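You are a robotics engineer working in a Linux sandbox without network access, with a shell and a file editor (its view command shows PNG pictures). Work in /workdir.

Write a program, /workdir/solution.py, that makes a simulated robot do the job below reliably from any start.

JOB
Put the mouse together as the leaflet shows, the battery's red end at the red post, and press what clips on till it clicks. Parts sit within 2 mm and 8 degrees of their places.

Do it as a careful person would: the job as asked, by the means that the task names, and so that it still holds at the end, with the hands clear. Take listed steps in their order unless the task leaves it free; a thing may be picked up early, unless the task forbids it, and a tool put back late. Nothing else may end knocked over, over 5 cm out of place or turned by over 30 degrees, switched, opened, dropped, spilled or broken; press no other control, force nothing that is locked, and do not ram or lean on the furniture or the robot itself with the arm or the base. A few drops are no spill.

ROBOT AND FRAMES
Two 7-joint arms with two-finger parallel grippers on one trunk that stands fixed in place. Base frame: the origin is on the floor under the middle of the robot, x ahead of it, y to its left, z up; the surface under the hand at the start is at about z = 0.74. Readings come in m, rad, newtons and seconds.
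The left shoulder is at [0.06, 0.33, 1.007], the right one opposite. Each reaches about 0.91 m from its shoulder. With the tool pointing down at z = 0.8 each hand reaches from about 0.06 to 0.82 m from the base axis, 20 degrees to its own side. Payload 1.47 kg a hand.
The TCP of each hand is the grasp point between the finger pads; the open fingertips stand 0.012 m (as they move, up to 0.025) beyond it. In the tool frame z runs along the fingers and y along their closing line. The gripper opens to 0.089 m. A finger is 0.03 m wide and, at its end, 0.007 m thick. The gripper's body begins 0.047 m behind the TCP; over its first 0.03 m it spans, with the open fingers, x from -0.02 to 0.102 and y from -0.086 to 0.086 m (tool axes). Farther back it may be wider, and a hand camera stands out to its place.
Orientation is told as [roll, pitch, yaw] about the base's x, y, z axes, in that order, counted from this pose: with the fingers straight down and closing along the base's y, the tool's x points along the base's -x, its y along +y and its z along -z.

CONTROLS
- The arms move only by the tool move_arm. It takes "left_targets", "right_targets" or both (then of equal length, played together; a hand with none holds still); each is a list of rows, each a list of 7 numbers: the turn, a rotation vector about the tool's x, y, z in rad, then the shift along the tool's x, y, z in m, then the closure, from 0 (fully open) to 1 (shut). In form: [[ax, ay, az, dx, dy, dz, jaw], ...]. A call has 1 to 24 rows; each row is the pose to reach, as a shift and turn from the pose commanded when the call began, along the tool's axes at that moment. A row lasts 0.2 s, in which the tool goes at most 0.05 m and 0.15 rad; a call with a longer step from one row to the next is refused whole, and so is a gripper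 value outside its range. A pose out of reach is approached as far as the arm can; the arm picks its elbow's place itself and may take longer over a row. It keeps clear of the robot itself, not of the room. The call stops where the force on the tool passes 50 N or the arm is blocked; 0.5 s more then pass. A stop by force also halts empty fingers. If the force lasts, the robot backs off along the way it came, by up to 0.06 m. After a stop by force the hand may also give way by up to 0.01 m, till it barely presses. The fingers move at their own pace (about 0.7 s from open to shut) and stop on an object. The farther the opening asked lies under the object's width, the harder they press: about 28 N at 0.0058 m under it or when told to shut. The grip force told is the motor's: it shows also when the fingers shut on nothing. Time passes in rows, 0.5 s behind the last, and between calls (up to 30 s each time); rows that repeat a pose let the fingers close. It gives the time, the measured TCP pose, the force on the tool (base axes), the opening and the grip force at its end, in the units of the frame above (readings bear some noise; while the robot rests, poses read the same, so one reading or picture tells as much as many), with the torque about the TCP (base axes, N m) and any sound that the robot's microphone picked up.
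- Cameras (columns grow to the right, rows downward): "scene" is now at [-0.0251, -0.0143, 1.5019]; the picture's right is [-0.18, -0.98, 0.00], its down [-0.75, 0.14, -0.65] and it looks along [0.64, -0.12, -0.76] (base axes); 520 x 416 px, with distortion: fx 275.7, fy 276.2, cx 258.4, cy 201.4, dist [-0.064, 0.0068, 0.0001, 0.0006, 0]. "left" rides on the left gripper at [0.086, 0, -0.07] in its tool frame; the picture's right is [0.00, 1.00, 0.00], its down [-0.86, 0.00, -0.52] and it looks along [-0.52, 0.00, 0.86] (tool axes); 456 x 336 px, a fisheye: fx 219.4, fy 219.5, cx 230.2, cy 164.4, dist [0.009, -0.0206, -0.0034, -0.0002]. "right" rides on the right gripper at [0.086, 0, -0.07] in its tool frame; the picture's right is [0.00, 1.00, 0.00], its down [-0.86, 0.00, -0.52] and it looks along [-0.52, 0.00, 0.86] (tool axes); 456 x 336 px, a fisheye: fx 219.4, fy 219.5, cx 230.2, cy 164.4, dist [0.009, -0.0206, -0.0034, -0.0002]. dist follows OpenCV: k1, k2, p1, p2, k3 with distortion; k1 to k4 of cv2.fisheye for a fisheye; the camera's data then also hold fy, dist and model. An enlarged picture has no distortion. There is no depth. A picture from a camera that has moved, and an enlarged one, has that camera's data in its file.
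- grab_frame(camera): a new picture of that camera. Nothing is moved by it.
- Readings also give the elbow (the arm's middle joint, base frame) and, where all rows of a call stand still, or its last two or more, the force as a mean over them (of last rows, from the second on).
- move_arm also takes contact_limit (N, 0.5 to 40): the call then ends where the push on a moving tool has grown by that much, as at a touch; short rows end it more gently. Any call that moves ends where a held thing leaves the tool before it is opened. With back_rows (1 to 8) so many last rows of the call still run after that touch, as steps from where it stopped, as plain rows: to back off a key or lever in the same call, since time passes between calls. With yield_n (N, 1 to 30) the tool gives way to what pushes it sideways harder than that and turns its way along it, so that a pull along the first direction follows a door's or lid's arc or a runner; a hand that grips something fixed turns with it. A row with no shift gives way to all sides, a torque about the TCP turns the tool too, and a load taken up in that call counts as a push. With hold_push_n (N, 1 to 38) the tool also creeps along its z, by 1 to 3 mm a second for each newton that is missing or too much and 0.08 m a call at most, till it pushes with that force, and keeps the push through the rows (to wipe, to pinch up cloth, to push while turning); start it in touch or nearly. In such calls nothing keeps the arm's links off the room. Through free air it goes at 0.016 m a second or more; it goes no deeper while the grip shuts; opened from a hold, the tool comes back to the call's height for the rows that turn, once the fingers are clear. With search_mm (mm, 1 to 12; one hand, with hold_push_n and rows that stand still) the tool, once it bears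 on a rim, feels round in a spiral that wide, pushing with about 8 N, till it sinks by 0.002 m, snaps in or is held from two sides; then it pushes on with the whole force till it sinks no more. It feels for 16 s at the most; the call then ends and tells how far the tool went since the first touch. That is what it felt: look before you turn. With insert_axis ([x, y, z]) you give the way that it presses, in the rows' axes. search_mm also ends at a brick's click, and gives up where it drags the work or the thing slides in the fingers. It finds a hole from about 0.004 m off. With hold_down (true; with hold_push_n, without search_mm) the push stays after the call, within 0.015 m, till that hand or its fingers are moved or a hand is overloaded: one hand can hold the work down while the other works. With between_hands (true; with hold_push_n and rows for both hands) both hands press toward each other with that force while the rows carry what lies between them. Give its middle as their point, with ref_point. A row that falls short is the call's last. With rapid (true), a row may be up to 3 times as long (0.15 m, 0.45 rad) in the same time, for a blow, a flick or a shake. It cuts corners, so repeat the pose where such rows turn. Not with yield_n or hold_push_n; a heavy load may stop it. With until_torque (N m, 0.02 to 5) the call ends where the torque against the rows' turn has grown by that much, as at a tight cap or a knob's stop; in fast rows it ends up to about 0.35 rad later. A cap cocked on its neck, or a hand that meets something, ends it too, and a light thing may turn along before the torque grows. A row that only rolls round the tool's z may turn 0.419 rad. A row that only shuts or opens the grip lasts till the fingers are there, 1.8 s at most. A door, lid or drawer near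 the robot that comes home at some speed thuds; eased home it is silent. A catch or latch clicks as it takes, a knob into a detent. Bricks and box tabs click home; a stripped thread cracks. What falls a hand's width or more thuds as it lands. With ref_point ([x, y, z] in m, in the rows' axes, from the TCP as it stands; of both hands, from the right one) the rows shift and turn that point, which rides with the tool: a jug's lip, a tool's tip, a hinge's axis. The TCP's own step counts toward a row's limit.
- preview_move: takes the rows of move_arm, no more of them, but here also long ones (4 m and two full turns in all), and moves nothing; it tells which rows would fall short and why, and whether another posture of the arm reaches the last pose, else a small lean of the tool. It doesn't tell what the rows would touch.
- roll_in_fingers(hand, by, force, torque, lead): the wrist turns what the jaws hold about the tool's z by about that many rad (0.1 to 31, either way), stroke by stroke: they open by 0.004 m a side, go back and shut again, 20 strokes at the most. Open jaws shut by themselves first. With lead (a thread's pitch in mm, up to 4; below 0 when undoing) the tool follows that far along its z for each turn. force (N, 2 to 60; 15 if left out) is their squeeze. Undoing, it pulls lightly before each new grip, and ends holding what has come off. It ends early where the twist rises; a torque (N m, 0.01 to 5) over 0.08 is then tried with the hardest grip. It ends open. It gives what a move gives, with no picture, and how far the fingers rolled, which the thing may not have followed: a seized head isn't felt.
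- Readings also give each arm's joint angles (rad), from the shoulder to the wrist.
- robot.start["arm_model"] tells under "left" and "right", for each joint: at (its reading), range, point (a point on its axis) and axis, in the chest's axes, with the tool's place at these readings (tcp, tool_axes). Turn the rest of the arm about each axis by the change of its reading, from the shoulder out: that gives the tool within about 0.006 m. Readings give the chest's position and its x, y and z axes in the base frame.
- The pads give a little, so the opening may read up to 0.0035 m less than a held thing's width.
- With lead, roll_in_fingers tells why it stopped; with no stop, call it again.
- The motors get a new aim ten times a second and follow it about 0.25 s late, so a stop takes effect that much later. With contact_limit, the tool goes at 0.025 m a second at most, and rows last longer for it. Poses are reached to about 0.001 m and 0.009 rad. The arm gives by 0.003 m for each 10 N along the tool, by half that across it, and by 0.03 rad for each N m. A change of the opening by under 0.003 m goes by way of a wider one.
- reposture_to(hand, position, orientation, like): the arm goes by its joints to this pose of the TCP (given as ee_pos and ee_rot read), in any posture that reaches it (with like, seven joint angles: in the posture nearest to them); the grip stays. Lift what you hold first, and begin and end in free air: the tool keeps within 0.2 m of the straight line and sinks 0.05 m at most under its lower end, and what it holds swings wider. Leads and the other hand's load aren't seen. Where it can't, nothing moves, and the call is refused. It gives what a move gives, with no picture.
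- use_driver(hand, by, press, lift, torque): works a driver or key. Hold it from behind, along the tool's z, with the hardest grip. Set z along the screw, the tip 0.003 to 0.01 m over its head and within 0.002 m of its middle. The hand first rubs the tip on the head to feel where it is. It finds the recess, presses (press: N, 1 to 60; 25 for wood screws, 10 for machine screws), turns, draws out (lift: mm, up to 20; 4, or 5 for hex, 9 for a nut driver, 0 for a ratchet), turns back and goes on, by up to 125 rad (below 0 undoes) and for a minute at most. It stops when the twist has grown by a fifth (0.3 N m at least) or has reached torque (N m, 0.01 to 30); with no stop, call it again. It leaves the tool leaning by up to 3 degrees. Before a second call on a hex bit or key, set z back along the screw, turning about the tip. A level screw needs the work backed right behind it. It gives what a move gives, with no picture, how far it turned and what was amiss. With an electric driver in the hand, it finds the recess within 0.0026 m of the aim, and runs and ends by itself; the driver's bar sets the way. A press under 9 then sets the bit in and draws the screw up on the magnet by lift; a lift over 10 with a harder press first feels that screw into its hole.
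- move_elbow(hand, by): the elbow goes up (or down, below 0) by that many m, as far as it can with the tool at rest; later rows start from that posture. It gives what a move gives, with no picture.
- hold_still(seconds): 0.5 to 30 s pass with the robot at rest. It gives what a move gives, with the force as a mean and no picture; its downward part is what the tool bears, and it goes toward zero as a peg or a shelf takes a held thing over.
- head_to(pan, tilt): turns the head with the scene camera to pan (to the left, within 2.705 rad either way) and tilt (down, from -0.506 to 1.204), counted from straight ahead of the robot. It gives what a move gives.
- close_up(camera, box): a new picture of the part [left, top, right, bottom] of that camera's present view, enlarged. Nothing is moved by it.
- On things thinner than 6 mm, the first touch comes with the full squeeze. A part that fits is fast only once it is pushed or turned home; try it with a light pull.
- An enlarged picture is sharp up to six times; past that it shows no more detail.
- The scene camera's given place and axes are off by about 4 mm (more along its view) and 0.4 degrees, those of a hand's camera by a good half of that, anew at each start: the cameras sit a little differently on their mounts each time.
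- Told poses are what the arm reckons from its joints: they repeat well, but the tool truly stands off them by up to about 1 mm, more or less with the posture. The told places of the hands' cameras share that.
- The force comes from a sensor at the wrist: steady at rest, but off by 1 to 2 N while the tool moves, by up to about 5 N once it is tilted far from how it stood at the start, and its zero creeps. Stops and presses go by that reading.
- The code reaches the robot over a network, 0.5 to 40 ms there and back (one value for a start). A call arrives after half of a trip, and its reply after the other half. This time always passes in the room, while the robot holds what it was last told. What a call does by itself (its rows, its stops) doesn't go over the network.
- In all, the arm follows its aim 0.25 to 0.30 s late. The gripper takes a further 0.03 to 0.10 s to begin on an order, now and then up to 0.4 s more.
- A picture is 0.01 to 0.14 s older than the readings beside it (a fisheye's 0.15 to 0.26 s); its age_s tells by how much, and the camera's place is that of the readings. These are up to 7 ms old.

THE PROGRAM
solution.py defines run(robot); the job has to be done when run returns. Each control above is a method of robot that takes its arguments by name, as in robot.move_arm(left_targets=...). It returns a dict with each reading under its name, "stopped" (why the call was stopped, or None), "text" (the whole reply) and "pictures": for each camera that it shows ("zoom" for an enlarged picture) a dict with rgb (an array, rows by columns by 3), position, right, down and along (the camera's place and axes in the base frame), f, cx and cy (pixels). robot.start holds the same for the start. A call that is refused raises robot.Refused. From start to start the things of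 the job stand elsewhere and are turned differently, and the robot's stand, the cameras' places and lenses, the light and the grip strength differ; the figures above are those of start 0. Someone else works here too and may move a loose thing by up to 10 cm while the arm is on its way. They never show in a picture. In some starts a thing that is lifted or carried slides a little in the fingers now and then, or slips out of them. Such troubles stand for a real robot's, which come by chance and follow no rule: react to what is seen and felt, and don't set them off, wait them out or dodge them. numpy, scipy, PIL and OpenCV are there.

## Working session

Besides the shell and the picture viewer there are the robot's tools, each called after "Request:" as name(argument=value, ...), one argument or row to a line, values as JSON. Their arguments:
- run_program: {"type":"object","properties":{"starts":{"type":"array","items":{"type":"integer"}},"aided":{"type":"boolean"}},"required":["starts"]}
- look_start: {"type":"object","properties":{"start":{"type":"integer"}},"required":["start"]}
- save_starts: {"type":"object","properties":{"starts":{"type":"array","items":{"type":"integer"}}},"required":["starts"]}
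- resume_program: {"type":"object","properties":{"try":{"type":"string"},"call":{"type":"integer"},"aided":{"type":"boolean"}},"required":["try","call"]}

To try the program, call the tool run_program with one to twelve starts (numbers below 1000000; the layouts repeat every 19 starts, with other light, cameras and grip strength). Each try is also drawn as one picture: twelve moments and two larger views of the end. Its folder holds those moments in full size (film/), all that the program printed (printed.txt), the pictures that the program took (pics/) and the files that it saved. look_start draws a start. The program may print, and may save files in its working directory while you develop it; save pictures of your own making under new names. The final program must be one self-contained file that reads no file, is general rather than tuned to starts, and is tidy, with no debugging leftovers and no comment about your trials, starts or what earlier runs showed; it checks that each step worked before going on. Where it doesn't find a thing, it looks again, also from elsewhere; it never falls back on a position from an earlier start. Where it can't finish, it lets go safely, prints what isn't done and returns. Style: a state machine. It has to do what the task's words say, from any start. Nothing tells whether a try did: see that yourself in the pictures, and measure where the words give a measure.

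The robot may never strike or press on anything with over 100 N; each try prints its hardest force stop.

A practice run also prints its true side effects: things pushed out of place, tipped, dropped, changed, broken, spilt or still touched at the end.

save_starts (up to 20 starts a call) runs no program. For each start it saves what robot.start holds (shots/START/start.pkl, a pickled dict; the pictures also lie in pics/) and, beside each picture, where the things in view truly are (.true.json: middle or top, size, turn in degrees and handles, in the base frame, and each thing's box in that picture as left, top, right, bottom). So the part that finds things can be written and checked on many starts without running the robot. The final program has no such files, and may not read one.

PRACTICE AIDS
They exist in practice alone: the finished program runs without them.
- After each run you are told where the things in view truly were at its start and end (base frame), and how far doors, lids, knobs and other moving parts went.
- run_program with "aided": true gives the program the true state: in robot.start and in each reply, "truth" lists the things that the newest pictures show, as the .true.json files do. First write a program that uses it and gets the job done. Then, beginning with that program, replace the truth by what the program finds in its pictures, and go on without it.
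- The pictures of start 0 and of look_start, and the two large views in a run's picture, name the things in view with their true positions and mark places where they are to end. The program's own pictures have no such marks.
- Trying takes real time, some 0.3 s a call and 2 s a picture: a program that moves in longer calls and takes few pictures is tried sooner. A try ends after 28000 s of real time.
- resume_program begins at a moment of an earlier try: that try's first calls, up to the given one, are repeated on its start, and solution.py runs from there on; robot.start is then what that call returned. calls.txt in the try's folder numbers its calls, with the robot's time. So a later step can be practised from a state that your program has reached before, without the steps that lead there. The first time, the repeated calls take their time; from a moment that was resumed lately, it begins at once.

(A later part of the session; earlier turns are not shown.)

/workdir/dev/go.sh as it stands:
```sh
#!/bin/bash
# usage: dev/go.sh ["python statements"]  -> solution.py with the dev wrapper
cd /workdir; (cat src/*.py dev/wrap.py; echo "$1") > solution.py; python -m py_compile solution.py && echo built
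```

```bash
cd /workdir; dev/go.sh "CTX.update(stop=1)"; cat src/f_looking.py
```

```text
built


# ---------------------------------------------------------------- getting about and looking

CRUISE = 110.  # height of the TCP over the mat between two places
# Ways round: how high they go, how far back toward the shoulder and whether the tool is turned upright.
DETOURS = (), (CRUISE - 30,), (CRUISE,), (CRUISE, 0, True), (CRUISE, 70), (CRUISE + 50,), (CRUISE + 50, 140), (CRUISE + 50, 140, True)
SHARPEST = 1316.  # focal length beyond which an enlarged picture of a hand camera shows no more


class Pilot:
    """Moves the hands through free air, one at a time."""

    def __init__(self, rig):
        self.rig, self.world, self.out = rig, None, None

    def parking(self, arm):
        return arm.posed(np.multiply(PARKING, (1, arm.sign, 1)), np.zeros(3), -0.6 * arm.sign)

    def start(self):
        """Opens the hands and takes the arms aside, into their natural postures."""
        for arm in self.rig.arms:
            arm.jaw = FULL_OPENING
            arm.glide(arm.way(arm.aim, self.parking(arm), arm.spin))
            self.straighten(arm)

    def straighten(self, arm):
        natural = arm.solve(arm.aim)[0][0]
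        if np.abs(natural - arm.reading('joint angles')).max() > 0.25:
            self.rig.call('reposture_to', hand=arm.side, position=arm.reading('ee_pos').tolist(),
                          orientation=arm.reading('ee_rot').tolist(), like=natural.tolist())
            arm.aim = arm.pose

    def park(self):
        if self.out:
            self.travel(self.out, self.parking(self.out))
            self.straighten(self.out)
            self.out = None

    def route(self, arm, start, goal, opening, load=()):
        """Poses from one place in free air to another that keep the hand and its load clear of everything, or None."""
        points = self.world.obstacles(self.world.station[:3, 3], far=900)

        def room(pose):
            return self.world.room(pose, np.array([*arm.boxes(pose, opening), *load]), points)

        def lifted(pose, height, back=0., upright=False):
            (lean, spin), place = arm.attitude(pose), pose[:3, 3]
            place = place + max(self.world.station[2, 3] + height - place[2], 0) * EZ + back * unit((arm.shoulder - place) * [1, 1, 0])
            return arm.within_reach(arm.posed(place, lean * (not upright), spin))

        def wanted(pose):
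            return min(20, *(min(free, 0.6 * free) - 1 + 0.1 * max(np.linalg.norm(pose[:3, 3] - place) - 20, 0) for place, free in ends))

        ends, best = [(pose[:3, 3], room(pose)) for pose in (start, goal)], (0.4, None)
        for detour in DETOURS:
            stops = [start, *([lifted(start, detour[0]), lifted(start, *detour), lifted(goal, *detour), lifted(goal, detour[0])]
                              if detour else []), goal]
            poses = [pose for a, b in zip(stops, stops[1:]) if np.abs(a - b).max() > 1e-6 for pose in arm.way(a, b)]
            poses = [arm.within_reach(pose, 4) for pose in poses[:-1]] + [goal]
            if all(room(pose) > wanted(pose) for pose in [*poses, *(blend(a, b, 0.5) for a, b in zip([start, *poses], poses))]):
                best = max(best, (arm.solve(poses)[1].mean(), poses), key=lambda entry: entry[0])
                if best[0] > 0.85:
                    break
        return best[1]

    def nearest_arm(self, point):
        return min(self.rig.arms, key=lambda arm: np.linalg.norm(point - arm.shoulder) - 40 * (arm is self.out))

    def travel(self, arm, goal, load=(), rest=0):
        if self.out is not arm:
            self.park()
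        self.out = arm
        if not load and arm.jaw < arm.opening - 3:
            arm.go(arm.aim)
        poses = self.route(arm, arm.aim, goal, max(arm.jaw, arm.opening), load)
        if poses is None:
            raise Failure(f'no clear way for the {arm.side} hand')
        arm.glide(poses, rest)


class Eyes:
    """Takes the pictures."""

    def __init__(self, rig, pilot):
        self.rig, self.pilot, self.mats = rig, pilot, collections.defaultdict(list)
        self.scene_fix, self.calibrated = np.eye(4), []

    def enlarged(self, camera, box):
        return self.rig.call('close_up', camera=camera, box=[float(edge) for edge in box])['pictures']['zoom']

    def balanced(self, camera, rgb):
        """The picture as it would be in a standard light, going by the mat's colour in it or in the earlier ones."""
        mat, seen = mat_pixels(rgb), self.mats[camera]
        if mat.mean() > 0.08:
            seen.append(np.median(rgb[mat], axis=0))
        usual = np.median(seen or [MAT_COLOUR], axis=0)
        plausible = mat.mean() > 0.08 and np.abs(np.log(seen[-1] / usual)).max() < 0.3
        return (rgb * MAT_COLOUR / (seen[-1] if plausible else usual)).astype('f4')

    def scene_view(self, boxes):
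        """One view made of enlarged pictures of the head's camera."""
        pictures = [self.enlarged('scene', box) for box in boxes]
        focal = min(picture['f'] for picture in pictures)
        spans = [((np.array([[0, 0], p['rgb'].shape[1::-1]]) - [p['cx'], p['cy']]) * focal / p['f']) for p in pictures]
        low, high = np.min(spans, (0, 1)), np.max(spans, (0, 1))
        rgb = np.zeros((*(high - low).astype(int)[::-1], 3), 'u1')
        for picture, span in zip(pictures, spans):
            mapping = np.c_[np.eye(2) * focal / picture['f'], span[0] - low]
            cv2.warpAffine(picture['rgb'], mapping, rgb.shape[1::-1], rgb, cv2.INTER_CUBIC, cv2.BORDER_TRANSPARENT)
        return View(self.balanced('scene', rgb), focal, -low, self.scene_fix @ camera_pose(pictures[0]))

    def head_to(self, pan, tilt):
        self.rig.call('head_to', pan=float(pan), tilt=float(tilt))
        self.rig.call('hold_still', seconds=1.)

    def hand_view(self, arm, point, half):
        """An enlarged picture from a hand at rest, of so many millimetres to each side of a point."""
        camera, lens = arm.pose @ arm.mount, arm.lens
        seen = apply(inverse(camera), point)
        angle = np.arctan2(np.linalg.norm(seen[:2]), seen[2])
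        bent = angle * (1 + sum(k * angle ** (2 * n + 2) for n, k in enumerate(lens['dist'])))
        size = np.array(lens['rgb'].shape[1::-1])
        reach = np.clip(lens['f'] * np.arctan2(half, np.linalg.norm(seen)), size[0] / 2 * lens['f'] / SHARPEST, 150)
        pixel = np.clip([lens['cx'], lens['cy']] + lens['f'] * bent * unit(seen[:2]), reach, size - reach)
        picture = self.enlarged(arm.side, [*(pixel - reach), *(pixel + reach)])
        return View(self.balanced(arm.side, picture['rgb']), picture['f'], (picture['cx'], picture['cy']), camera,
                    [(FINGER, pose) for pose in finger_poses(arm.pose, arm.opening)])

    def viewpoints(self, arm, target, points, but, distance):
        """Poses from which a hand sees a target, each with the share of the points that are in plain view."""
        world, poses = self.pilot.world, []
        outward = np.cross(unit((target - arm.shoulder) * [1, 1, 0]), EZ)
        for heading, lean, aside in itertools.product(np.arange(12) * 30 * DEG, (0, 17, 34), (0, -20)):
            axes = tool_axes(arm.bearing(target) + heading + 15 * DEG, outward * lean * DEG)
            ray = axes @ rot(EY * -aside * DEG) @ MOUNT[:3, 2]
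            if -ray[2] > np.cos(55 * DEG):
                poses.append(frame(axes, target - distance * ray - axes @ MOUNT[:3, 3]))
        obstacles, screens, found = world.obstacles(target), world.screens(but), []
        for pose, reached in zip(poses, arm.solve(poses)[1]):
            if reached and arm.slack(pose) > 8 and world.room(pose, arm.boxes(pose, FULL_OPENING), obstacles) > 15:
                fingers = [(FINGER, finger) for finger in finger_poses(pose, FULL_OPENING)]
                found.append((pose, visible(points, apply(pose, MOUNT[:3, 3]), screens + fingers).mean()))
        return found

    def tour(self, arm, target, points, but, half, distance=175.):
        """Views of a target, one after the other, each from a direction as new as can be had."""
        options, rays = self.viewpoints(arm, target, points, but, distance), []

        def merit(option):
            pose, share = option
            ray, (lean, spin) = unit(target - apply(pose, MOUNT[:3, 3])), arm.attitude(pose)
            novelty = min([1.] + [np.arccos(min(ray @ other, 1)) for other in rays])
            return 3 * share + 3 * novelty - 2 * abs(ray[2] + 0.8) - np.linalg.norm(lean) - 0.15 * abs(spin - arm.spin)

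        while options:
            pose = options.pop(int(np.argmax([merit(option) for option in options])))[0]
            arm.jaw = FULL_OPENING
            self.pilot.travel(arm, pose, rest=5)
            rays.append(unit(target - apply(pose, MOUNT[:3, 3])))
            yield self.hand_view(arm, target, half)

    def calibrate(self, arm):
        """Finds how a hand's camera sits, from views of the base and of its own fingers."""
        world = self.pilot.world
        tour = self.tour(arm, world.base.middle, apply(world.base.pose, BASE.sparse[::9]), world.base, 72)
        views = list(itertools.islice(tour, 4))
        if len(views) < 3:
            raise Failure(f'the {arm.side} hand cannot see the base')
        sights = [(view, BASE.mesh, None) for view in views]
        for opening in (60, 24):
            self.pilot.travel(arm, arm.within_reach(moved(arm.aim, 20 * EZ)))
            arm.set_jaw(opening, rest=5)
            view = self.hand_view(arm, apply(arm.pose, (0, 0, tip_of(opening) - 10)), opening / 2 + 14)
            sights += [(view, FINGER, finger) for finger in finger_poses(arm.pose, arm.opening)]
        base, mount = world.base.pose, arm.mount
        for _ in range(2):
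            screens = [(mesh, base @ inverse(world.base.pose) @ pose) for mesh, pose in world.screens(world.base)]
            base, change = fit_mount(sights, base, screens)
            mount = mount @ change
        for view in views:
            seen = fit(BASE.mesh, base, [view], (1, 1, 1, 1e-4, 1e-4, 1e-4), (4, 3, 3))
            if judge(BASE, seen, [view]).score < 0 or BASE.apart(seen, base)[0] > 2:
                raise Failure(f'the {arm.side} camera does not show the base as expected')
        arm.mount = mount
        if self.calibrated:
            arm.bias = world.base.pose[:3, 3] - base[:3, 3]
            arm.aim = moved(arm.aim, arm.bias)
        else:
            level = frame(rot(turn_between(base[:3, 2], EZ)) @ base[:3, :3], base[:3, 3])
            self.scene_fix = level @ inverse(world.station) @ self.scene_fix
            world.correct(level @ inverse(world.station))
        self.calibrated.append(arm)


class Scout:
    """Finds the station and the parts: roughly with the head's camera, then closely with a hand's."""

    ORDER = CIRCUIT_BOARD, WHEEL, PALM_SHELL, BATTERY, PINK_COVER, GREY_COVER, RECEIVER, LENS, WEIGHT, SWITCH, BUTTON

    def __init__(self, rig, pilot, eyes):
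        self.rig, self.pilot, self.eyes, self.world = rig, pilot, eyes, None
        self.lens, self.first_view, self.glances = rig.readings['pictures']['scene'], None, []

    def find_station(self):
        """Turns the head to the project board, and sets up the world as that shows it."""
        size = np.array(self.lens['rgb'].shape[1::-1])
        for pan, tilt in itertools.product((0, -0.5, 0.5), (0.87, 0.65)):
            self.eyes.head_to(pan, tilt)
            station = board_in(self.eyes.scene_view([(*0.15 * size, *0.85 * size)]))
            if station is not None:
                self.eyes.head_to(np.arctan2(station[1, 3], station[0, 3]), tilt)
                view = self.overview(station, 80)
                station = board_in(view)
                if station is not None:
                    self.world = self.pilot.world = World(station, leaflet_in(view, station))
                    self.first_view = view
                    return
        raise Failure('the project board is not to be seen')

    def overview(self, station, margin):
        """A sharp view of the mat and of so much of the table round it."""
        camera = self.eyes.scene_fix @ camera_pose(self.rig.call('grab_frame', camera='scene')['pictures']['scene'])
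        corners = list(itertools.product((MAT[0] - margin, MAT[1] + margin), (MAT[2] - margin, MAT[3] + margin), [0]))
        seen = apply(inverse(camera) @ station, corners)
        size, tile = np.array(self.lens['rgb'].shape[1::-1]), self.lens['f'] * np.array([0.33, 0.264])
        pixels = np.clip([self.lens['cx'], self.lens['cy']] + self.lens['f'] * seen[:, :2] / seen[:, 2:], 0, size)
        low, high = pixels.min(0), pixels.max(0)
        lines = [np.linspace(a, b - t, int(np.ceil((b - a - t) / (0.88 * t))) + 1) for a, b, t in zip(low, high, tile)]
        return self.eyes.scene_view([(*corner, *(corner + tile)) for corner in itertools.product(*lines)])

    def survey(self, parts, view):
        """Gives each of the parts its likeliest pose in a view from the head; a thing that has newly come to lie there counts more."""
        world, scale, changes = self.world, view.scale(self.world.station[:3, 3]), view.changes(self.first_view)
        view.discount(PROJECT_BOARD.mesh, world.station)
        view.discount(LEAFLET, world.leaflet_pose)
        for part in parts:
            part.pose = None
        for part in sorted(parts, key=lambda part: self.ORDER.index(part.kind)):
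            kind, guesses = part.kind, []
            if kind in ON_STANDS and not part.absent:
                part.pose = world.station @ ON_STANDS[kind]
                continue
            ground = world.open_ground(view, part)
            grounds = [(world.open_ground(view, part, world.fixtures[1:]), 0), (ground * changes, 2)] if part.absent else [(ground, 0)]
            for mask, bonus in grounds:
                for spot in part.absent:
                    cv2.circle(mask, view.pixels(spot).astype(int), int(kind.mesh.radius * view.scale(spot)), 0, -1)
                found = world.search(part, [view], hot_spots(kind, view, scale, mask, 8, bonus > 0), 1.5)
                guesses += [Guess(guess.pose, guess.score + bonus) for guess in found]
            part.pose = ranked(guesses)[0].pose if guesses else None

    def look_round(self, part, places, half, seat):
        """Gives a part its likeliest pose in views that the hands take of some places; it may lie on the mouse."""
        world, guesses = self.world, []
        for place in places:
            tour = self.eyes.tour(self.pilot.nearest_arm(place), place, place[None] + 40 * EZ, part, half, 120 + half)
            views = list(itertools.islice(tour, 2))
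            for view in views:
                world.hush(view, part)
            if views:
                pixels = hot_spots(part.kind, views[0], views[0].scale(place), world.open_ground(views[0], part, world.fixed), 6)
                guesses = ranked(guesses + world.search(part, views, pixels, 1.5, [seat]))
            if guesses and guesses[0].score > 2:
                break
        part.pose = guesses[0].pose if guesses and guesses[0].score > 0.5 else None

    def locate(self, part):
        """Looks at a part from near by, and from several sides; whether it was where it was thought to be."""
        world, kind, middle = self.world, part.kind, part.middle
        views, guesses = [], [Guess(part.pose, 0.)]
        tour = self.eyes.tour(self.pilot.nearest_arm(middle), middle, apply(part.pose, kind.sparse[::5]), part, kind.mesh.radius + 22)
        for view in itertools.islice(tour, 4):
            world.hush(view, part)
            views.insert(0, view)
            if len(views) > 1:
                pixels = [view.pixels(middle), *hot_spots(kind, view, view.scale(middle), world.open_ground(view, part, world.fixed), 4)]
                guesses = world.search(part, views, pixels, 1.5, [guess.pose for guess in guesses[:3]])
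                if not guesses or guesses[0].score < 0.5 * len(views) - 1.5:
                    break
                rival = max([guess.score for guess in guesses if not kind.alike(guess.pose, guesses[0].pose)], default=-9)
                if guesses[0].score > max(2.2 - 0.4 * len(views), rival + 1.2 - 0.3 * len(views)):
                    part.pose = world.rested(part, guesses[0].pose, views)
                    return True
        part.absent.append(middle)
        return False

    def glance(self, arm):
        """A view of the whole mouse from where a hand is, its pose set right by the base, and by how much that was turned."""
        base = self.world.base
        view = self.eyes.hand_view(arm, base.middle, 72)
        seen = fit(BARE_BASE, base.pose, [view], (1, 1, 1, 1e-4, 1e-4, 0.02), (10, 10, 7, 5, 3, 3), self.world.screens(base))
        view.pose = base.pose @ inverse(seen) @ view.pose
        return view, rotvec(inverse(base.pose) @ seen)[2]

    def inspect(self, part, seat):
        """Looks at a part that should be in its seat; whether it is seen there or a little above.

        The base has some play between its blocks, so the mouse is turned as these views show it.
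        """
        world, kind, middle = self.world, part.kind, apply(seat, part.kind.mesh.centre)
        poses = [part.pose] + [moved(seat, height * EZ) for height in (0, 2.5, 5)]
        arm, views, turns, self.glances, seen = self.pilot.nearest_arm(middle), [], [], [], False
        for view in itertools.islice(self.eyes.tour(arm, middle, apply(seat, kind.sparse[::5]), part, kind.mesh.radius + 14), 4):
            glance, angle = self.glance(arm)
            view.pose = glance.pose
            for record, entry in ((views, view), (turns, angle), (self.glances, glance)):
                record.append(entry)
            if len(views) > 1:
                best = ranked(world.refined(kind, pose, views, world.screens(part)) for pose in poses)[0]
                if best.score > 2.2 - 0.5 * len(views):
                    part.pose, seen = best.pose, True
                    break
        pivot = world.base.pose[:3, 3]
        for thing in {part, *world.mouse, *self.glances}:
            thing.pose = twisted(thing.pose, np.median(turns or 0) * EZ, pivot)
        return seen

    def astray(self, part):
        """Whether the latest glances show plainly that a part has left its place."""
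        if len(self.glances) < 2:
            return False
        seen = self.world.refined(part.kind, part.pose, self.glances, self.world.screens(part))
        distance, angle = part.kind.apart(seen.pose, part.pose)
        return seen.score < -1.2 or seen.score > 1.5 and (distance > 2 or angle > 8 * DEG)


def camera_pose(picture):
    axes = np.array([picture['right'], picture['down'], picture['along']]).T
    return frame(Rotation.from_matrix(axes).as_matrix(), 1000 * np.array(picture['position']))


def fit_mount(sights, base, screens):
    """The pose of the base and the change of a camera's mount that fit views of the base and of the fingers."""
    spreads = np.r_[20, 20, 20, 0.002, 0.002, 0.02, 4, 4, 4, 0.01, 0.01, 0.01, np.full(3 * len(sights), 0.15)]
    drift, mount = np.zeros(len(spreads)), np.eye(4)
    drift[12:] = np.ravel([slide(view, mesh, base, (), 30) if pose is None else slide(view, mesh, pose, view.screens, 4)
                           for view, mesh, pose in sights])
    for reach in (7, 6, 5, 4, 3, 3):
        found = []
        for k, (view, mesh, finger) in enumerate(sights):
            own = slice(12 + 3 * k, 15 + 3 * k)
            trace = view.trace(mesh, moved(base if finger is None else finger, drift[own]), screens if finger is None else (), reach)
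            if trace is None:
                continue
            rows = np.zeros((len(trace.points), len(spreads)))
            rows[:, own] = pull = view.sensitivity(trace)
            if finger is None:
                rows[:, :6] = np.c_[pull, np.cross(trace.points - base[:3, 3], pull)]
            rows[:, 6:12] = -np.c_[pull @ view.pose[:3, :3], np.cross(trace.points - view.eye, pull) @ view.pose[:3, :3]]
            found.append((rows, trace.offsets, trace.strengths * trace.shares))
        change = robust_step(*map(np.concatenate, zip(*found)), spreads, drift, 0.3 * reach)
        base, drift = moved(twisted(base, change[3:6], base[:3, 3]), change[:3]), drift + change
        step = frame(rot(change[9:12]), change[6:9])
        mount = mount @ step
        for view in {view for view, _, _ in sights}:
            view.pose = view.pose @ step
    return base, mount
```

Request:
run_program(
  starts=[24,12,31,43],
  aided=true,
)

```text
start 24: the program ran to its end; ended at 212 s after 138 calls; force stops 0; side effects: none; picture: runs/051_start24/film.png
truly, at the start (base frame, m): blue receiver middle [0.608, -0.287, 0.759], turned 97.0 degrees; brass weight middle [0.58, -0.204, 0.759], turned -172.0 degrees; mouse circuit board middle [0.572, -0.018, 0.767], turned -90.0 degrees; mouse battery middle [0.667, 0.07, 0.758], turned -55.0 degrees; white speed button middle [0.463, -0.147, 0.752], turned -136.0 degrees; pink button cover middle [0.58, -0.145, 0.761], turned -31.0 degrees; grey button cover middle [0.733, -0.336, 0.761], turned 130.0 degrees; pink palm shell middle [0.58, -0.407, 0.768], turned -2.0 degrees; blue t-shirt middle [0.569, 0.314, 0.773], its own corners (two of the hem, then the upper outer ends) [[0.689, 0.277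, 0.746], [0.576, 0.376, 0.746], [0.557, 0.35, 0.745], [0.613, 0.239, 0.745]], the middle of its top edge [0.505, 0.338, 0.749], 20% lying open; cream basket middle [0.582, 0.32, 0.77], turned -90.0 degrees; green project board middle [0.637, -0.148, 0.753], turned -90.0 degrees; black mouse base middle [0.667, -0.148, 0.761], turned -90.0 degrees
truly, at the end (base frame, m): blue receiver middle [0.681, -0.118, 0.763], turned -90.0 degrees; brass weight middle [0.58, -0.204, 0.759], turned -172.0 degrees; brass weight middle [0.793, -0.061, 0.748], turned 135.0 degrees; yellow lens middle [0.713, 0.022, 0.758], turned -91.0 degrees; mouse circuit board middle [0.572, -0.018, 0.767], turned -90.0 degrees; grey scroll wheel middle [0.732, -0.273, 0.764], turned -90.0 degrees; mouse battery middle [0.667, 0.07, 0.758], turned -55.0 degrees; red microswitch middle [0.499, -0.189, 0.756], turned -68.0 degrees; red microswitch middle [0.642, -0.009, 0.756], turned 102.0 degrees; white speed button middle [0.463, -0.147, 0.752], turned -136.0 degrees; pink button cover middle [0.58, -0.145, 0.761], turned -31.0 degrees; grey button cover middle [0.733, -0.336, 0.761], turned 130.0 degrees; pink palm shell middle [0.58, -0.407, 0.768], turned -2.0 degrees; black mouse base middle [0.667, -0.148, 0.761], turned -90.0 degrees; green project board middle [0.637, -0.148, 0.753], turned -90.0 degrees; mouse leaflet middle [0.919, -0.156, 0.873], turned -87.0 degrees
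0

start 12: the program ran to its end; ended at 233 s after 144 calls; force stops 0; side effects: none; picture: runs/051_start12/film.png
truly, at the start (base frame, m): brass weight middle [0.497, 0.34, 0.759], turned -132.0 degrees; brass weight middle [0.475, 0.157, 0.748], turned -139.0 degrees; yellow lens middle [0.479, -0.067, 0.747], turned 137.0 degrees; mouse circuit board middle [0.572, 0.182, 0.767], turned -90.0 degrees; mouse battery middle [0.742, 0.215, 0.758], turned 39.0 degrees; red microswitch middle [0.468, 0.029, 0.745], turned 138.0 degrees; white speed button middle [0.482, 0.073, 0.752], turned -40.0 degrees; pink button cover middle [0.617, -0.054, 0.761], turned 73.0 degrees; grey button cover middle [0.511, 0.037, 0.761], turned 89.0 degrees; pink palm shell middle [0.578, -0.18, 0.768], turned 21.0 degrees; green project board middle [0.637, 0.052, 0.753], turned -90.0 degrees; black mouse base middle [0.667, 0.052, 0.761], turned -90.0 degrees; green t-shirt middle [0.569, -0.422, 0.773], its own corners (two of the hem, then the upper outer ends) [[0.689, -0.459, 0.746], [0.576, -0.36, 0.746], [0.557, -0.387, 0.745], [0.613, -0.497, 0.745]], the middle of its top edge [0.505, -0.399, 0.749], 20% lying open; yellow basket middle [0.582, -0.416, 0.77], turned -90.0 degrees
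truly, at the end (base frame, m): blue receiver middle [0.682, 0.081, 0.763], turned -90.0 degrees; brass weight middle [0.497, 0.34, 0.759], turned -132.0 degrees; brass weight middle [0.475, 0.157, 0.748], turned -139.0 degrees; yellow lens middle [0.479, -0.067, 0.747], turned 137.0 degrees; mouse circuit board middle [0.572, 0.182, 0.767], turned -90.0 degrees; mouse battery middle [0.742, 0.215, 0.758], turned 39.0 degrees; red microswitch middle [0.729, 0.153, 0.756], turned 96.0 degrees; red microswitch middle [0.468, 0.029, 0.745], turned 138.0 degrees; white speed button middle [0.482, 0.073, 0.752], turned -40.0 degrees; pink button cover middle [0.617, -0.054, 0.761], turned 73.0 degrees; grey button cover middle [0.511, 0.037, 0.761], turned 89.0 degrees; pink palm shell middle [0.578, -0.18, 0.768], turned 21.0 degrees; black mouse base middle [0.667, 0.052, 0.761], turned -90.0 degrees; green project board middle [0.637, 0.052, 0.753], turned -90.0 degrees; mouse leaflet middle [0.924, 0.095, 0.873], turned -89.0 degrees; green t-shirt middle [0.569, -0.422, 0.773], its own corners (two of the hem, then the upper outer ends) [[0.689, -0.459, 0.746], [0.576, -0.36, 0.746], [0.557, -0.387, 0.745], [0.613, -0.497, 0.745]], the middle of its top edge [0.505, -0.399, 0.749], 20% lying open
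0

start 31: the program ran to its end; ended at 239 s after 154 calls; force stops 0; side effects: none; picture: runs/051_start31/film.png
truly, at the start (base frame, m): brass weight middle [0.497, 0.34, 0.759], turned -132.0 degrees; brass weight middle [0.475, 0.157, 0.748], turned -139.0 degrees; yellow lens middle [0.479, -0.067, 0.747], turned 137.0 degrees; mouse circuit board middle [0.572, 0.182, 0.767], turned -90.0 degrees; grey scroll wheel middle [0.732, -0.073, 0.764], turned -90.0 degrees; mouse battery middle [0.742, 0.215, 0.758], turned 39.0 degrees; red microswitch middle [0.468, 0.029, 0.745], turned 138.0 degrees; white speed button middle [0.482, 0.073, 0.752], turned -39.0 degrees; pink button cover middle [0.617, -0.054, 0.761], turned 73.0 degrees; grey button cover middle [0.511, 0.038, 0.761], turned 89.0 degrees; pink palm shell middle [0.578, -0.18, 0.768], turned 21.0 degrees; green t-shirt middle [0.57, -0.422, 0.773], its own corners (two of the hem, then the upper outer ends) [[0.689, -0.459, 0.746], [0.577, -0.36, 0.746], [0.557, -0.386, 0.745], [0.613, -0.497, 0.745]], the middle of its top edge [0.505, -0.398, 0.749], 20% lying open; green project board middle [0.637, 0.052, 0.753], turned -90.0 degrees; black mouse base middle [0.667, 0.052, 0.761], turned -90.0 degrees; yellow basket middle [0.582, -0.416, 0.77], turned -90.0 degrees
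truly, at the end (base frame, m): blue receiver middle [0.681, 0.081, 0.763], turned -90.0 degrees; brass weight middle [0.497, 0.34, 0.759], turned -132.0 degrees; yellow lens middle [0.479, -0.067, 0.747], turned 137.0 degrees; mouse circuit board middle [0.572, 0.182, 0.767], turned -90.0 degrees; mouse battery middle [0.742, 0.215, 0.758], turned 39.0 degrees; red microswitch middle [0.729, 0.153, 0.756], turned 96.0 degrees; red microswitch middle [0.468, 0.029, 0.745], turned 138.0 degrees; white speed button middle [0.482, 0.073, 0.752], turned -39.0 degrees; pink button cover middle [0.617, -0.054, 0.761], turned 73.0 degrees; grey button cover middle [0.511, 0.038, 0.761], turned 89.0 degrees; pink palm shell middle [0.578, -0.18, 0.768], turned 21.0 degrees; black mouse base middle [0.667, 0.052, 0.761], turned -90.0 degrees; green project board middle [0.637, 0.052, 0.753], turned -90.0 degrees; mouse leaflet middle [0.924, 0.096, 0.873], turned -89.0 degrees; green t-shirt middle [0.57, -0.422, 0.773], its own corners (two of the hem, then the upper outer ends) [[0.689, -0.459, 0.746], [0.577, -0.36, 0.746], [0.557, -0.386, 0.745], [0.613, -0.497, 0.745]], the middle of its top edge [0.505, -0.398, 0.749], 20% lying open; yellow basket middle [0.582, -0.416, 0.77], turned -90.0 degrees
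0

start 43: the program ran to its end; ended at 225 s after 145 calls; force stops 0; side effects: none; picture: runs/051_start43/film.png
truly, at the start (base frame, m): mouse circuit board middle [0.572, -0.018, 0.767], turned -90.0 degrees; mouse battery middle [0.667, 0.07, 0.758], turned -55.0 degrees; white speed button middle [0.463, -0.147, 0.752], turned -136.0 degrees; pink button cover middle [0.58, -0.145, 0.761], turned -31.0 degrees; grey button cover middle [0.733, -0.336, 0.761], turned 130.0 degrees; pink palm shell middle [0.58, -0.407, 0.768], turned -2.0 degrees; green project board middle [0.637, -0.148, 0.753], turned -90.0 degrees; black mouse base middle [0.667, -0.148, 0.761], turned -90.0 degrees; blue t-shirt middle [0.569, 0.314, 0.773], its own corners (two of the hem, then the upper outer ends) [[0.689, 0.277, 0.746], [0.576, 0.376, 0.746], [0.557, 0.35, 0.745], [0.613, 0.239, 0.745]], the middle of its top edge [0.505, 0.338, 0.749], 20% lying open; cream basket middle [0.582, 0.32, 0.77], turned -90.0 degrees
truly, at the end (base frame, m): blue receiver middle [0.681, -0.118, 0.763], turned -90.0 degrees; brass weight middle [0.58, -0.204, 0.759], turned -172.0 degrees; brass weight middle [0.793, -0.061, 0.748], turned 135.0 degrees; yellow lens middle [0.713, 0.022, 0.758], turned -91.0 degrees; mouse circuit board middle [0.572, -0.018, 0.767], turned -90.0 degrees; grey scroll wheel middle [0.732, -0.273, 0.764], turned -90.0 degrees; mouse battery middle [0.667, 0.07, 0.758], turned -55.0 degrees; red microswitch middle [0.499, -0.189, 0.756], turned -68.0 degrees; red microswitch middle [0.642, -0.009, 0.756], turned 102.0 degrees; white speed button middle [0.463, -0.147, 0.752], turned -136.0 degrees; pink button cover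 middle [0.58, -0.145, 0.761], turned -31.0 degrees; grey button cover middle [0.733, -0.336, 0.761], turned 130.0 degrees; pink palm shell middle [0.58, -0.407, 0.768], turned -2.0 degrees; black mouse base middle [0.667, -0.147, 0.761], turned -90.0 degrees; green project board middle [0.637, -0.148, 0.753], turned -90.0 degrees; mouse leaflet middle [0.919, -0.156, 0.873], turned -87.0 degrees
0
```

```bash
cd /workdir; for s in 24 12 31 43; do echo == $s; grep -E "cal |!!!|located|inspected" runs/051_start$s/notes.txt | cut -c1-170; done; cat src/i_job.py src/j_run.py
```

```text
== 24
[ 130] cal left [-1.41  1.5   1.83] [-0.17  0.04  0.22] [-0.74 -0.52 -1.24] [ 666.85 -148.1   750.75] [ -0.    0.  -90.1]
[ 130] cal right [ 0.75  0.06 -4.82] [-0.19 -0.07 -0.1 ] [0. 0. 0.] [ 666.85 -148.1   750.75] [ -0.    0.  -90.1]
[ 147]   located receiver {2: 4.7} [138.66 -58.84   0.  ] e[  -0.    -0.  -173.4] gap 0.00
[ 186]   inspected {2: 3.1} [-0.26  0.06  0.47] [-0.89  0.31 -0.13]
== 12
[ 147] cal left [-0.72  2.35 -0.57] [-0.23  0.21 -0.11] [0. 0. 0.] [667.03  51.61 751.52] [  0.     0.   -89.93]
[ 147] cal right [ 0.61 -0.34  2.57] [-0.17  0.24  0.05] [ 0.19 -0.29  1.4 ] [667.03  51.61 751.52] [  0.     0.   -89.93]
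[ 163]   located receiver {2: 3.4} [-13.58 105.16   0.  ] e[  -0.    -0.  -163.6] gap 0.00
[ 200]   inspected {2: 4.2} [-0.    0.29  0.33] [ 1.29 -0.88  0.06]
== 31
[ 148] cal left [-0.03  2.08 -4.55] [-0.18 -0.11  0.06] [0. 0. 0.] [666.83  52.17 751.02] [ -0.     0.   -89.95]
[ 148] cal right [ 1.22 -0.71 -2.66] [0.02 0.21 0.3 ] [ 0.19 -0.21  0.27] [666.83  52.17 751.02] [ -0.     0.   -89.95]
[ 168]   located receiver {2: 3.1} [-13.55 104.76   0.  ] e[  -0.    -0.  -163.5] gap 0.00
[ 203]   inspected {2: 4.1} [ 0.34 -0.28  0.42] [ 0.17 -1.24 -0.38]
== 43
[ 140] cal left [-0.04 -0.   -1.95] [-0.07  0.17 -0.17] [ 0.61 -0.43 -0.14] [ 666.93 -148.46  750.83] [ -0.     0.   -90.04]
[ 140] cal right [ 0.43  1.73 -2.13] [-0.28  0.21 -0.25] [0. 0. 0.] [ 666.93 -148.46  750.83] [ -0.     0.   -90.04]
[ 156]   located receiver {2: 4.4} [138.9  -58.89   0.  ] e[   0.     0.  -173.2] gap 0.00
[ 196]   inspected {2: 3.2} [-0.26  0.13  0.33] [-0.45  0.57 -0.34]


# ---------------------------------------------------------------- the job

CLIP_FORCES = 5, 9, 14, 20
TILES = [(x, y, 0) for y in (-150, 40) for x in (0, 210, -210)]  # places on the mat from which all of it can be seen


class Step:
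    """One part to go in.

    The seat is given in the frame of the base, or of the part that it goes on.  The part starts into its seat at the
    entry height, till where it keeps so far behind, and it may be let go at one of the lifts above the seat.  The spot
    on the base is where fingers can press it.
    """

    def __init__(self, kind, seat, entry, spot, lifts=(0,), behind=0., on=None, clips=False):
        self.part, self.seat, self.entry, self.spot = Thing(kind), seat, entry, spot
        self.lifts, self.behind, self.on, self.clips, self.repeats = lifts, behind, on, clips, 0

    def support(self, world):
        return self.on.part if self.on else world.base

    def place(self, world):
        return self.support(world).pose @ self.seat

    def site(self, world):
        seat = self.place(world)
        arrivals = [(moved(seat, lift * EZ), 0.15 * lift) for lift in self.lifts]
        return Site(arrivals, (), seat, self.support(world), self.entry, -self.behind * seat[:3, 0], snug=True)


def leaflet_steps():
    across = turn(EZ, 90 * DEG)
    lens = Step(LENS, shift(17, 0, 4), 5, shift(24))
    board = Step(CIRCUIT_BOARD, shift(29.1, 0, 9), 10, shift(39.1) @ across)
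    return [Step(RECEIVER, shift(-29, 14, 4), 5, shift(-29, 18)),
            Step(BATTERY, shift(-21.5, 0, 11), 12, shift(-21.5), lifts=range(6), clips=True),
            *(Step(WEIGHT, shift(-5, side * 17, 12.5), 5, shift(-5, side * 20)) for side in (1, -1)), lens, board,
            *(Step(SWITCH, shift(3.95, side * 13.03, 1.6), 3, shift(36, side * 16.5), on=board, clips=True) for side in (1, -1)),
            Step(WHEEL, shift(10, 0, 13), 5, shift(39.1), lifts=(0, 1), on=board),
            Step(BUTTON, shift(0, 0, 6.6), 7, shift(10), on=lens, clips=True),
            *(Step(cover, shift(z=4), 8.5, shift(21.6, side * 27.4) @ across, lifts=(4, 5, 6), clips=True)
              for cover, side in ((PINK_COVER, 1), (GREY_COVER, -1))),
            Step(PALM_SHELL, shift(z=4), 5, shift(-18) @ across, behind=2.2, clips=True)]


class Assembly:
    """The state machine: each state is a method that returns the next state."""

    TRIES, PLANS = 24, 32  # the most failures and plans for one part

    def __init__(self, robot):
        self.rig = Rig(robot)
        self.pilot = Pilot(self.rig)
        self.eyes = Eyes(self.rig, self.pilot)
        self.scout, self.hands = Scout(self.rig, self.pilot, self.eyes), Hands(self.rig, self.pilot, self.eyes)
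        self.steps = leaflet_steps()
        self.world = self.planner = self.step = self.site = self.transfer = self.target = None
        self.tally, self.tried, self.unheard = collections.Counter(), [], 0

    @property
    def part(self):
        return self.step.part

    @property
    def clips_done(self):
        return [step for step in self.steps if step.clips and step.part.seated]

    @property
    def clipped(self):
        return self.step is not None and self.step.clips and self.rig.clicks > len(self.clips_done)

    def run(self, state=None):
        state = state or self.get_ready
        while state:
            try:
                state = state()
            except Exception as failure:  # whatever went wrong, the hands must still be brought clear
                print(f'{state.__name__}: {failure}')
                self.tally['failures'] += 1
                state = self.recover if self.tally['failures'] < self.TRIES else self.give_up

    def get_ready(self):
        self.pilot.start()
        self.scout.find_station()
        self.world = self.scout.world
        self.world.parts, self.planner = [step.part for step in self.steps], Planner(self.world, self.rig.arms)
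        self.scout.survey(self.world.parts, self.scout.first_view)
        return self.calibrate

    def calibrate(self):
        for arm in sorted(self.rig.arms, key=lambda arm: np.linalg.norm(self.world.base.middle - arm.shoulder)):
            if arm not in self.eyes.calibrated:
                self.eyes.calibrate(arm)
        return self.next_step

    def next_step(self):
        self.step = None
        if self.rig.clicks < len(self.clips_done):
            return self.clip_again
        self.rig.clicks = len(self.clips_done)
        self.step = next((step for step in self.steps if not step.part.seated), None)
        if self.step is None:
            return self.finish
        for record in (self.tally, self.tried, self.hands.missed):
            record.clear()
        return self.check if self.step.repeats else self.locate

    def clip_again(self):
        due = len(self.clips_done)
        try:
            for step in self.clips_done[::-1]:
                if self.rig.clicks < due:
                    self.hands.press(step.part, step.part.pose, self.world.base.pose @ step.spot, CLIP_FORCES)
        finally:
            self.unheard += max(due - self.rig.clicks, 0)
            self.rig.clicks = due
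        return self.next_step

    def find(self):
        world, part, turn_now = self.world, self.part, self.tally['searches'] % 4
        self.tally['searches'] += 1
        if turn_now in (0, 2):
            self.pilot.park()
            loose = [other for other in world.parts if not other.seated] if turn_now else [part]
            self.scout.survey(loose, self.scout.overview(world.station, ROAM))
        elif turn_now == 1:
            self.scout.look_round(part, [world.base.middle], 85, self.step.place(world))
        else:
            self.scout.look_round(part, apply(world.station, TILES), 130, self.step.place(world))
            del part.absent[:-1]
        if part.pose is None:
            raise Failure(f'the {part.kind.name} is not to be seen')
        return self.locate

    def locate(self):
        part = self.part
        if part.pose is None:
            return self.find
        if not self.scout.locate(part):
            part.pose = None
            raise Failure(f'the {part.kind.name} is not where it was thought to be')
        if self.pressable(part.pose):
            return self.check
        for other in self.world.neighbours(part, 35):
            if not self.scout.locate(other):
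                other.pose = None
        return self.plan

    def plan(self):
        def cost(transfer):
            repeats = sum(1 + (other.arm is transfer.arm) for other in self.tried
                          if abs(other.width - transfer.width) < 0.01 and other.held[:3, 2] @ transfer.held[:3, 2] > 0.99)
            return transfer.cost + 0.6 * repeats + 3 * sum(abs(width - transfer.width) < 1.5 for width in self.hands.missed)

        self.tally['plans'] += 1
        if self.tally['plans'] > self.PLANS:
            return self.give_up
        self.site = self.step.site(self.world)
        transfers = self.planner.transfers(self.part, [self.site]) if self.tally['grabs'] < 3 else []
        if not transfers:
            return self.shove
        self.transfer = min(transfers, key=cost)
        self.target = self.transfer.target
        self.tried.append(self.transfer)
        return self.take

    def shove(self):
        """Pushes the part to where it is easier to grip or, where that does not help, pushes away what hems it in."""
        shoves = self.tally['shoves']
        self.tally['shoves'], self.tally['grabs'] = shoves + 1, 0
        parts = collections.deque([self.part, *(other for other in self.world.neighbours(self.part, 30) if other.kind not in ON_STANDS)])
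        parts.rotate(-(shoves // 3))
        for part in parts:
            shove = self.planner.shove(part, (shoves + self.tally['failures']) // 2 if part is self.part else 0)
            if shove is not None:
                self.hands.shove(part, shove)
                return self.locate
        raise Failure(f'the {self.part.kind.name} can neither be gripped nor pushed where it lies')

    def take(self):
        self.tally['grabs'] += 1
        self.hands.take(self.part, self.transfer)
        self.tally['grabs'] = self.tally['looks'] = self.tally['presses'] = 0
        return self.carry

    def carry(self):
        self.tally['looks'] += 1
        self.target = self.hands.carry(self.target, self.transfer.site)
        return self.place

    def place(self):
        arm, site = self.transfer.arm, self.transfer.site
        lift = self.transfer.target[2, 3] - site.rest[2, 3]
        left = self.hands.lower(self.target, site, lift)
        if not self.hands.holding:
            raise Failure(f'the {self.part.kind.name} has slipped out of the fingers')
        if not self.clipped and left > 1.6 and left + lift > site.entry - 1.5:
            if self.tally['looks'] > 2:
                raise Failure(f'the {self.part.kind.name} stays {left:.1f} mm above its place')
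            arm.go(moved(arm.aim, 10 * EZ), stride=4)
            return self.carry
        if site is self.site and self.step.clips and lift < 0.5 and not self.clipped:
            self.hands.push(arm, arm.pose[2, 3] - left - 0.5, CLIP_FORCES[:2])
        self.hands.release(self.transfer.gaps[1])
        return self.check if site is self.site else self.locate

    def misfit(self, pose):
        """How far the middle of the part is from its seat at this pose, and by what angle it is turned."""
        kind, seat = self.part.kind, self.step.place(self.world)
        return apply(pose, kind.mesh.centre) - apply(seat, kind.mesh.centre), kind.apart(pose, seat)[1]

    def pressable(self, pose):
        offset, angle = self.misfit(pose)
        return np.linalg.norm(offset[:2]) < 3 and offset[2] < self.step.entry + 1 and angle < 15 * DEG and self.tally['presses'] < 3

    def check(self):
        step, part = self.step, self.part
        seen, presses = self.scout.inspect(part, step.place(self.world)), self.tally['presses']
        offset, angle = self.misfit(part.pose)
        sits = seen and np.linalg.norm(np.maximum(offset, [-np.inf, -np.inf, 0])) < 1.4 + 0.2 * presses and angle < 6 * DEG
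        if self.clipped or sits and (not step.clips or presses > 1):
            part.pose, part.seated = step.place(self.world), True
            return self.review
        if self.pressable(part.pose) and (seen or not presses):
            return self.press
        self.tally['presses'] = 3
        raise Failure(f'the {part.kind.name} does not sit in its seat')

    def review(self):
        """Takes up again the steps whose parts do not clip on and have left their seats since."""
        for step in self.steps:
            if step.part.seated and not step.clips and step is not self.step and step.repeats < 2 and self.scout.astray(step.part):
                print(f'review: the {step.part.kind.name} has left its seat')
                step.part.seated, step.repeats = False, step.repeats + 1
        return self.next_step

    def press(self):
        step = self.step
        self.tally['presses'] += 1
        self.hands.press(step.part, step.place(self.world), self.world.base.pose @ step.spot, CLIP_FORCES if step.clips else (6,))
        return self.check

    def recover(self):
        if self.planner is None:
            return self.get_ready
        if self.pilot.out:
            self.hands.clear(self.pilot.out, self.clipped)
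        if len(self.eyes.calibrated) < 2:
            return self.calibrate
        return self.next_step if self.step is None else self.check if self.clipped else self.locate

    def give_up(self):
        """Lets go of what is held, at worst under the hand, takes the hand away and says what is left to do."""
        arm = self.pilot.out
        for action in (lambda: self.hands.clear(arm, self.clipped), self.hands.set_down, self.pilot.park) if arm else ():
            try:
                action()
            except Exception as failure:
                print(f'give_up: {failure}')
        left = ', '.join(step.part.kind.name for step in self.steps if not step.part.seated)
        print(f'Not done; still to go in: {left}.' if left else 'Not done: all parts are in, but a hand could not be parked.')

    def finish(self):
        self.pilot.park()
        print(f'Not done: all parts are in, but {self.unheard} did not click.' if self.unheard else 'The mouse is put together.')


def run(robot):
    Assembly(robot).run()
```

```bash
cd /workdir; cat src/h_hands.py; sed -n 1,40p src/a_geometry.py
```

```text
# ---------------------------------------------------------------- taking and placing

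GIVE = 0.5  # of the arm, in millimetres to the newton

Load = collections.namedtuple('Load', 'arm part held width source')


class Hands:
    """Takes parts, carries them, lets them go and presses on them."""

    def __init__(self, rig, pilot, eyes):
        self.rig, self.pilot, self.eyes = rig, pilot, eyes
        self.load, self.missed = None, []  # what is held, and the widths of the pinches that failed since the last that held

    @property
    def holding(self):
        load = self.load
        return load is not None and (load.width + load.arm.jaw) / 2 < load.arm.opening < load.width + 2.5

    def sight(self, arm, thing, pose, play, axes=np.eye(3), point=None, half=None):
        """Corrects a pose that is nearly known by one picture from where the hand is."""
        kind, screens = thing.kind, self.pilot.world.screens(thing)
        point = apply(pose, kind.mesh.centre) if point is None else point
        view = self.eyes.hand_view(arm, point, half or kind.mesh.radius + 10)
        near, far = (judge(kind, fit(kind.mesh, pose, [view], play, reaches, screens, kind.paints, axes), [view], screens)
                     for reaches in ((6, 4, 3, 3), (20, 14, 10, 6, 4, 3, 3)))
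        return far if far.score > near.score + 0.3 else near

    def take(self, part, transfer):
        arm, kind, world = transfer.arm, part.kind, self.pilot.world
        goal = transfer.source @ transfer.held
        standoff = max(tip_of(transfer.width) - apply(inverse(transfer.held), kind.mesh.hull)[:, 2].min(), 5) + 3
        arm.jaw = transfer.width + 2 * transfer.gaps[0]
        self.pilot.travel(arm, arm.within_reach(moved(goal @ shift(z=-standoff - HOVER / 2), HOVER / 2 * EZ), 4), rest=5)
        seen = self.sight(arm, part, transfer.source, (1, 1, 0.2, 0.003, 0.003, 0.03))
        if seen.score < -1:
            raise Failure(f'the {kind.name} is not where it was seen')
        part.pose, goal = seen.pose, seen.pose @ transfer.held
        arm.go(goal @ shift(z=-standoff - 2), stride=8, rest=2)
        for _ in range(3):
            if not arm.run([goal], stride=2.5, rest=1, contact_limit=4.) or (inverse(arm.pose) @ goal)[2, 3] < 1.5:
                break
            arm.go(arm.aim @ shift(z=-3), rest=2)
        else:
            raise Failure(f'the fingers met something on their way to the {kind.name}')
        corners = apply(goal, finger_corners(transfer.width))
        if (corners[:, 2] - world.floor(corners)).min() < 0.9:
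            arm.run([moved(goal, -2.5 * EZ)], stride=0.6, contact_limit=2.)
        else:
            arm.settle(goal, within=0.45)
        arm.jaw = max(transfer.width - kind.squeeze, 0)
        stopped = arm.run([arm.aim], rest=2)
        if stopped or not transfer.width - 1.2 - 0.35 * kind.squeeze < arm.opening < transfer.width + 1.5:
            self.missed.append(transfer.width)
            raise Failure(f'the fingers shut to {arm.opening:.1f} mm on the {kind.name}, not to {transfer.width:.1f} mm')
        self.missed.clear()
        part.absent.clear()
        slip = (inverse(goal) @ arm.pose)[:3, 3]
        self.load, part.pose = Load(arm, part, transfer.held @ shift(slip[0], 0, slip[2]), arm.opening, part.pose), None
        arm.go(moved(arm.aim, 8 * EZ), stride=4)
        arm.go(arm.within_reach(moved(arm.aim, HOVER * EZ), 4), stride=15)

    def hover(self, target, entry):
        arm, part, held = self.load[:3]
        hull = apply(inverse(held), part.kind.mesh.hull)
        self.pilot.travel(arm, arm.within_reach(moved(target @ held, (entry + HOVER) * EZ), 4), [(hull.min(0), hull.max(0))], 5)
        if not self.holding:
            raise Failure(f'the {part.kind.name} has slipped out of the fingers')

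    def carry(self, target, site):
        """Brings the load over its target and looks at both; the target as it then appears."""
        arm, part, held = self.load[:3]
        self.hover(target, site.entry)
        seen = self.sight(arm, part, arm.pose @ inverse(held), (0.4, 0.2, 0.6, 0.01, 0.05, 0.01), arm.pose[:3, :3])
        self.load = self.load._replace(held=inverse(seen.pose) @ arm.pose)
        if angle_of(inverse(held) @ self.load.held) > 15 * DEG:
            raise Failure(f'the {part.kind.name} has turned in the fingers')
        if site.support is None:
            return target
        part.pose = seen.pose
        support = self.sight(arm, site.support, site.support.pose, (0.7, 0.7, 0.2, 1e-3, 1e-3, 0.004),
                             point=apply(target, part.kind.mesh.centre), half=40)
        part.pose = None
        return support.pose @ inverse(site.support.pose) @ target

    def lower(self, target, site, lift):
        """Lowers the load on to a target that is so far above its rest, feeling for the way in; how high it stays."""
        arm, _, held = self.load[:3]
        goal, aside, clicks = target @ held, 0.15 * site.aside, self.rig.clicks
        arm.go(moved(goal, (20 if site.aside.any() else max(site.entry - lift, 0) + 3) * EZ + site.aside), stride=8, rest=2)
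        free = arm.force
        if site.aside.any():
            arm.run([moved(goal, 2.5 * EZ + site.aside), moved(goal, 2.5 * EZ + aside)], stride=1.5, contact_limit=3.)
            if arm.pose[2, 3] > goal[2, 3] + site.entry:
                return arm.pose[2, 3] - goal[2, 3]
        for k in range(7):
            arm.run([moved(goal, aside - 0.8 * (lift < 0.5) * EZ)], stride=1, rest=2, contact_limit=4. + min(k, 3))
            left, push = arm.pose[2, 3] - goal[2, 3], arm.force - free
            entered = left + lift < site.entry - 1.5
            if left < 0.9 or not self.holding or self.rig.clicks != clicks or entered and (k or not site.snug):
                break
            if np.linalg.norm(push[:2]) > max(0.3 * push[2], 1.2):
                aside = aside + 0.5 * unit(push * [1, 1, 0])
            elif not entered:
                aside = rot(EZ * 2.4 * k) @ EX * (0.6 + 0.15 * k)
                arm.go(moved(goal, aside + (left + 1.5) * EZ), rest=1)
        return left

    def push(self, arm, bottom, forces):
        """Pushes down toward a height, each time harder, until something clicks."""
        clicks, start = self.rig.clicks, arm.aim
        for force in forces:
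            if self.rig.clicks == clicks:
                arm.run([moved(start, (bottom - start[2, 3] - GIVE * force) * EZ)], stride=1, contact_limit=float(force))

    def release(self, gap):
        """Takes the push off the load, opens the fingers a little and draws them back."""
        arm, part, held, width, _ = self.load
        part.pose, self.load = arm.pose @ inverse(held), None
        arm.go(arm.pose, rest=1)
        arm.set_jaw(width + 0.5 + 2 * gap, rest=3)
        self.withdraw(arm)

    @staticmethod
    def withdraw(arm):
        """Draws a hand back along its fingers or, where the arm cannot do that, upward."""
        clear = arm.within_reach(moved(arm.aim @ shift(z=-HOVER), HOVER / 2 * EZ), 4)
        if arm.run([arm.aim @ shift(z=-10)], stride=4) or arm.run([clear], stride=12):
            arm.go(arm.within_reach(moved(arm.aim, HOVER * EZ), 30), stride=8)

    def put_back(self):
        """Returns the load to where it was taken from, or as near to that as the arm reaches."""
        arm, _, held, _, source = self.load
        goal = arm.within_reach(source @ held, 5)
        arm.go(arm.within_reach(moved(arm.aim, 15 * EZ), 4), stride=4)
        self.hover(goal @ inverse(held), 0)
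        arm.run([moved(goal, 10 * EZ)], stride=8)
        self.set_down()

    def set_down(self):
        """Lowers the load straight down till it touches, and lets it go."""
        if self.holding:
            arm, part, held = self.load[:3]
            gap = self.pilot.world.gap_under(part.kind, arm.aim @ inverse(held))
            arm.run([moved(arm.aim, -gap * EZ)], stride=1, rest=1, contact_limit=3.)
            self.release(1.5)

    def shove(self, part, shove):
        """Pushes a part along the floor with shut fingers."""
        arm, way = shove.arm, unit(shove.sweep)
        arm.jaw = 0
        self.pilot.travel(arm, moved(shove.start, HOVER * EZ), rest=2)
        arm.go(moved(shove.start, 12 * EZ), stride=8, rest=2)
        arm.run([moved(shove.start, -0.7 * EZ)], stride=2, rest=1, contact_limit=3.)
        arm.run([moved(arm.aim, shove.sweep + 2 * way)], stride=2, rest=2, contact_limit=8.)
        part.pose = shove.outcome
        arm.go(moved(arm.aim, 3 * EZ - way), arm.within_reach(moved(arm.aim, HOVER * EZ - way), 4), stride=8)

    def clear(self, arm, clipped):
        """Gets a hand free after a step has failed; what is clipped on already is let go where it is."""
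        self.rig.call('hold_still', seconds=1.)
        if self.holding:
            return self.release(1.) if clipped else self.put_back()
        if self.load:
            part, fallen = self.load.part, arm.pose @ inverse(self.load.held)
            part.pose, self.load = moved(fallen, -self.pilot.world.gap_under(part.kind, fallen) * EZ), None
        arm.aim = arm.pose
        if arm.opening > arm.jaw + 1:
            arm.set_jaw(arm.opening + 4, rest=3)
        if arm.pose[2, 3] < self.pilot.world.station[2, 3] + CRUISE:
            self.withdraw(arm)

    def press(self, part, seat, spot, forces):
        """Presses a part into its seat with shut fingers, whose tips are to be over the spot's frame, unless it is covered."""
        def height(tool, kind, pose):
            return clear_behind(apply(inverse(tool) @ pose, kind.cloud), finger_boxes(0, 0), -tool[2, :3])

        options = []
        for arm, heading, lean in itertools.product(self.rig.arms, (0, np.pi), (0, 8, 16, 24)):
            leaning = rot(lean * DEG * np.cross(unit((spot[:3, 3] - arm.shoulder) * [1, 1, 0]), EZ))
            tool = frame(leaning @ spot[:3, :3] @ tool_axes(heading), spot[:3, 3]) @ shift(z=-tip_of(0))
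            goal = moved(tool, height(tool, part.kind, seat) * EZ)
            cost = Planner.reach_costs(arm, [goal])[0] + lean / 8 + 0.5 * (arm is not self.pilot.out)
            if np.isfinite(cost) and all(height(goal, thing.kind, thing.pose) < 2 for thing in self.pilot.world.mouse):
                options.append((cost, arm, goal))
        if options:
            _, arm, goal = min(options, key=lambda option: option[0])
            arm.jaw = 0
            self.pilot.travel(arm, arm.within_reach(moved(goal, HOVER * EZ), 4), rest=2)
            arm.go(moved(goal, (max(height(goal, part.kind, part.pose), 0) + 3) * EZ), stride=10, rest=2)
            self.push(arm, goal[2, 3] - 1, forces)
            self.withdraw(arm)
"""Assembles the wireless mouse of the leaflet with two arms.

Every part is found with the hand cameras by fitting its shape to the edges of
several enlarged pictures.  A planner picks a grip that clears the neighbours
both where the part lies and where it belongs; a part that lies the wrong way up
or out of reach is set down and taken again first.  A state machine runs the
steps, and each step is checked before the next begins.

Lengths are in millimetres, except in the calls to the robot.
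"""
import collections
import functools
import itertools

import cv2
import numpy as np
from scipy.interpolate import CubicSpline
from scipy.ndimage import minimum_filter1d
from scipy.spatial import ConvexHull, cKDTree
from scipy.spatial.transform import Rotation

# ---------------------------------------------------------------- geometry

DEG = np.pi / 180
EX, EY, EZ = np.eye(3)


def unit(v):
    v = np.asarray(v, float)
    return v / np.maximum(np.linalg.norm(v, axis=-1, keepdims=True), 1e-12)


def wrap(angle):
    return (angle + np.pi) % (2 * np.pi) - np.pi


def rot(vector):
    return cv2.Rodrigues(np.asarray(vector, float))[0]
```

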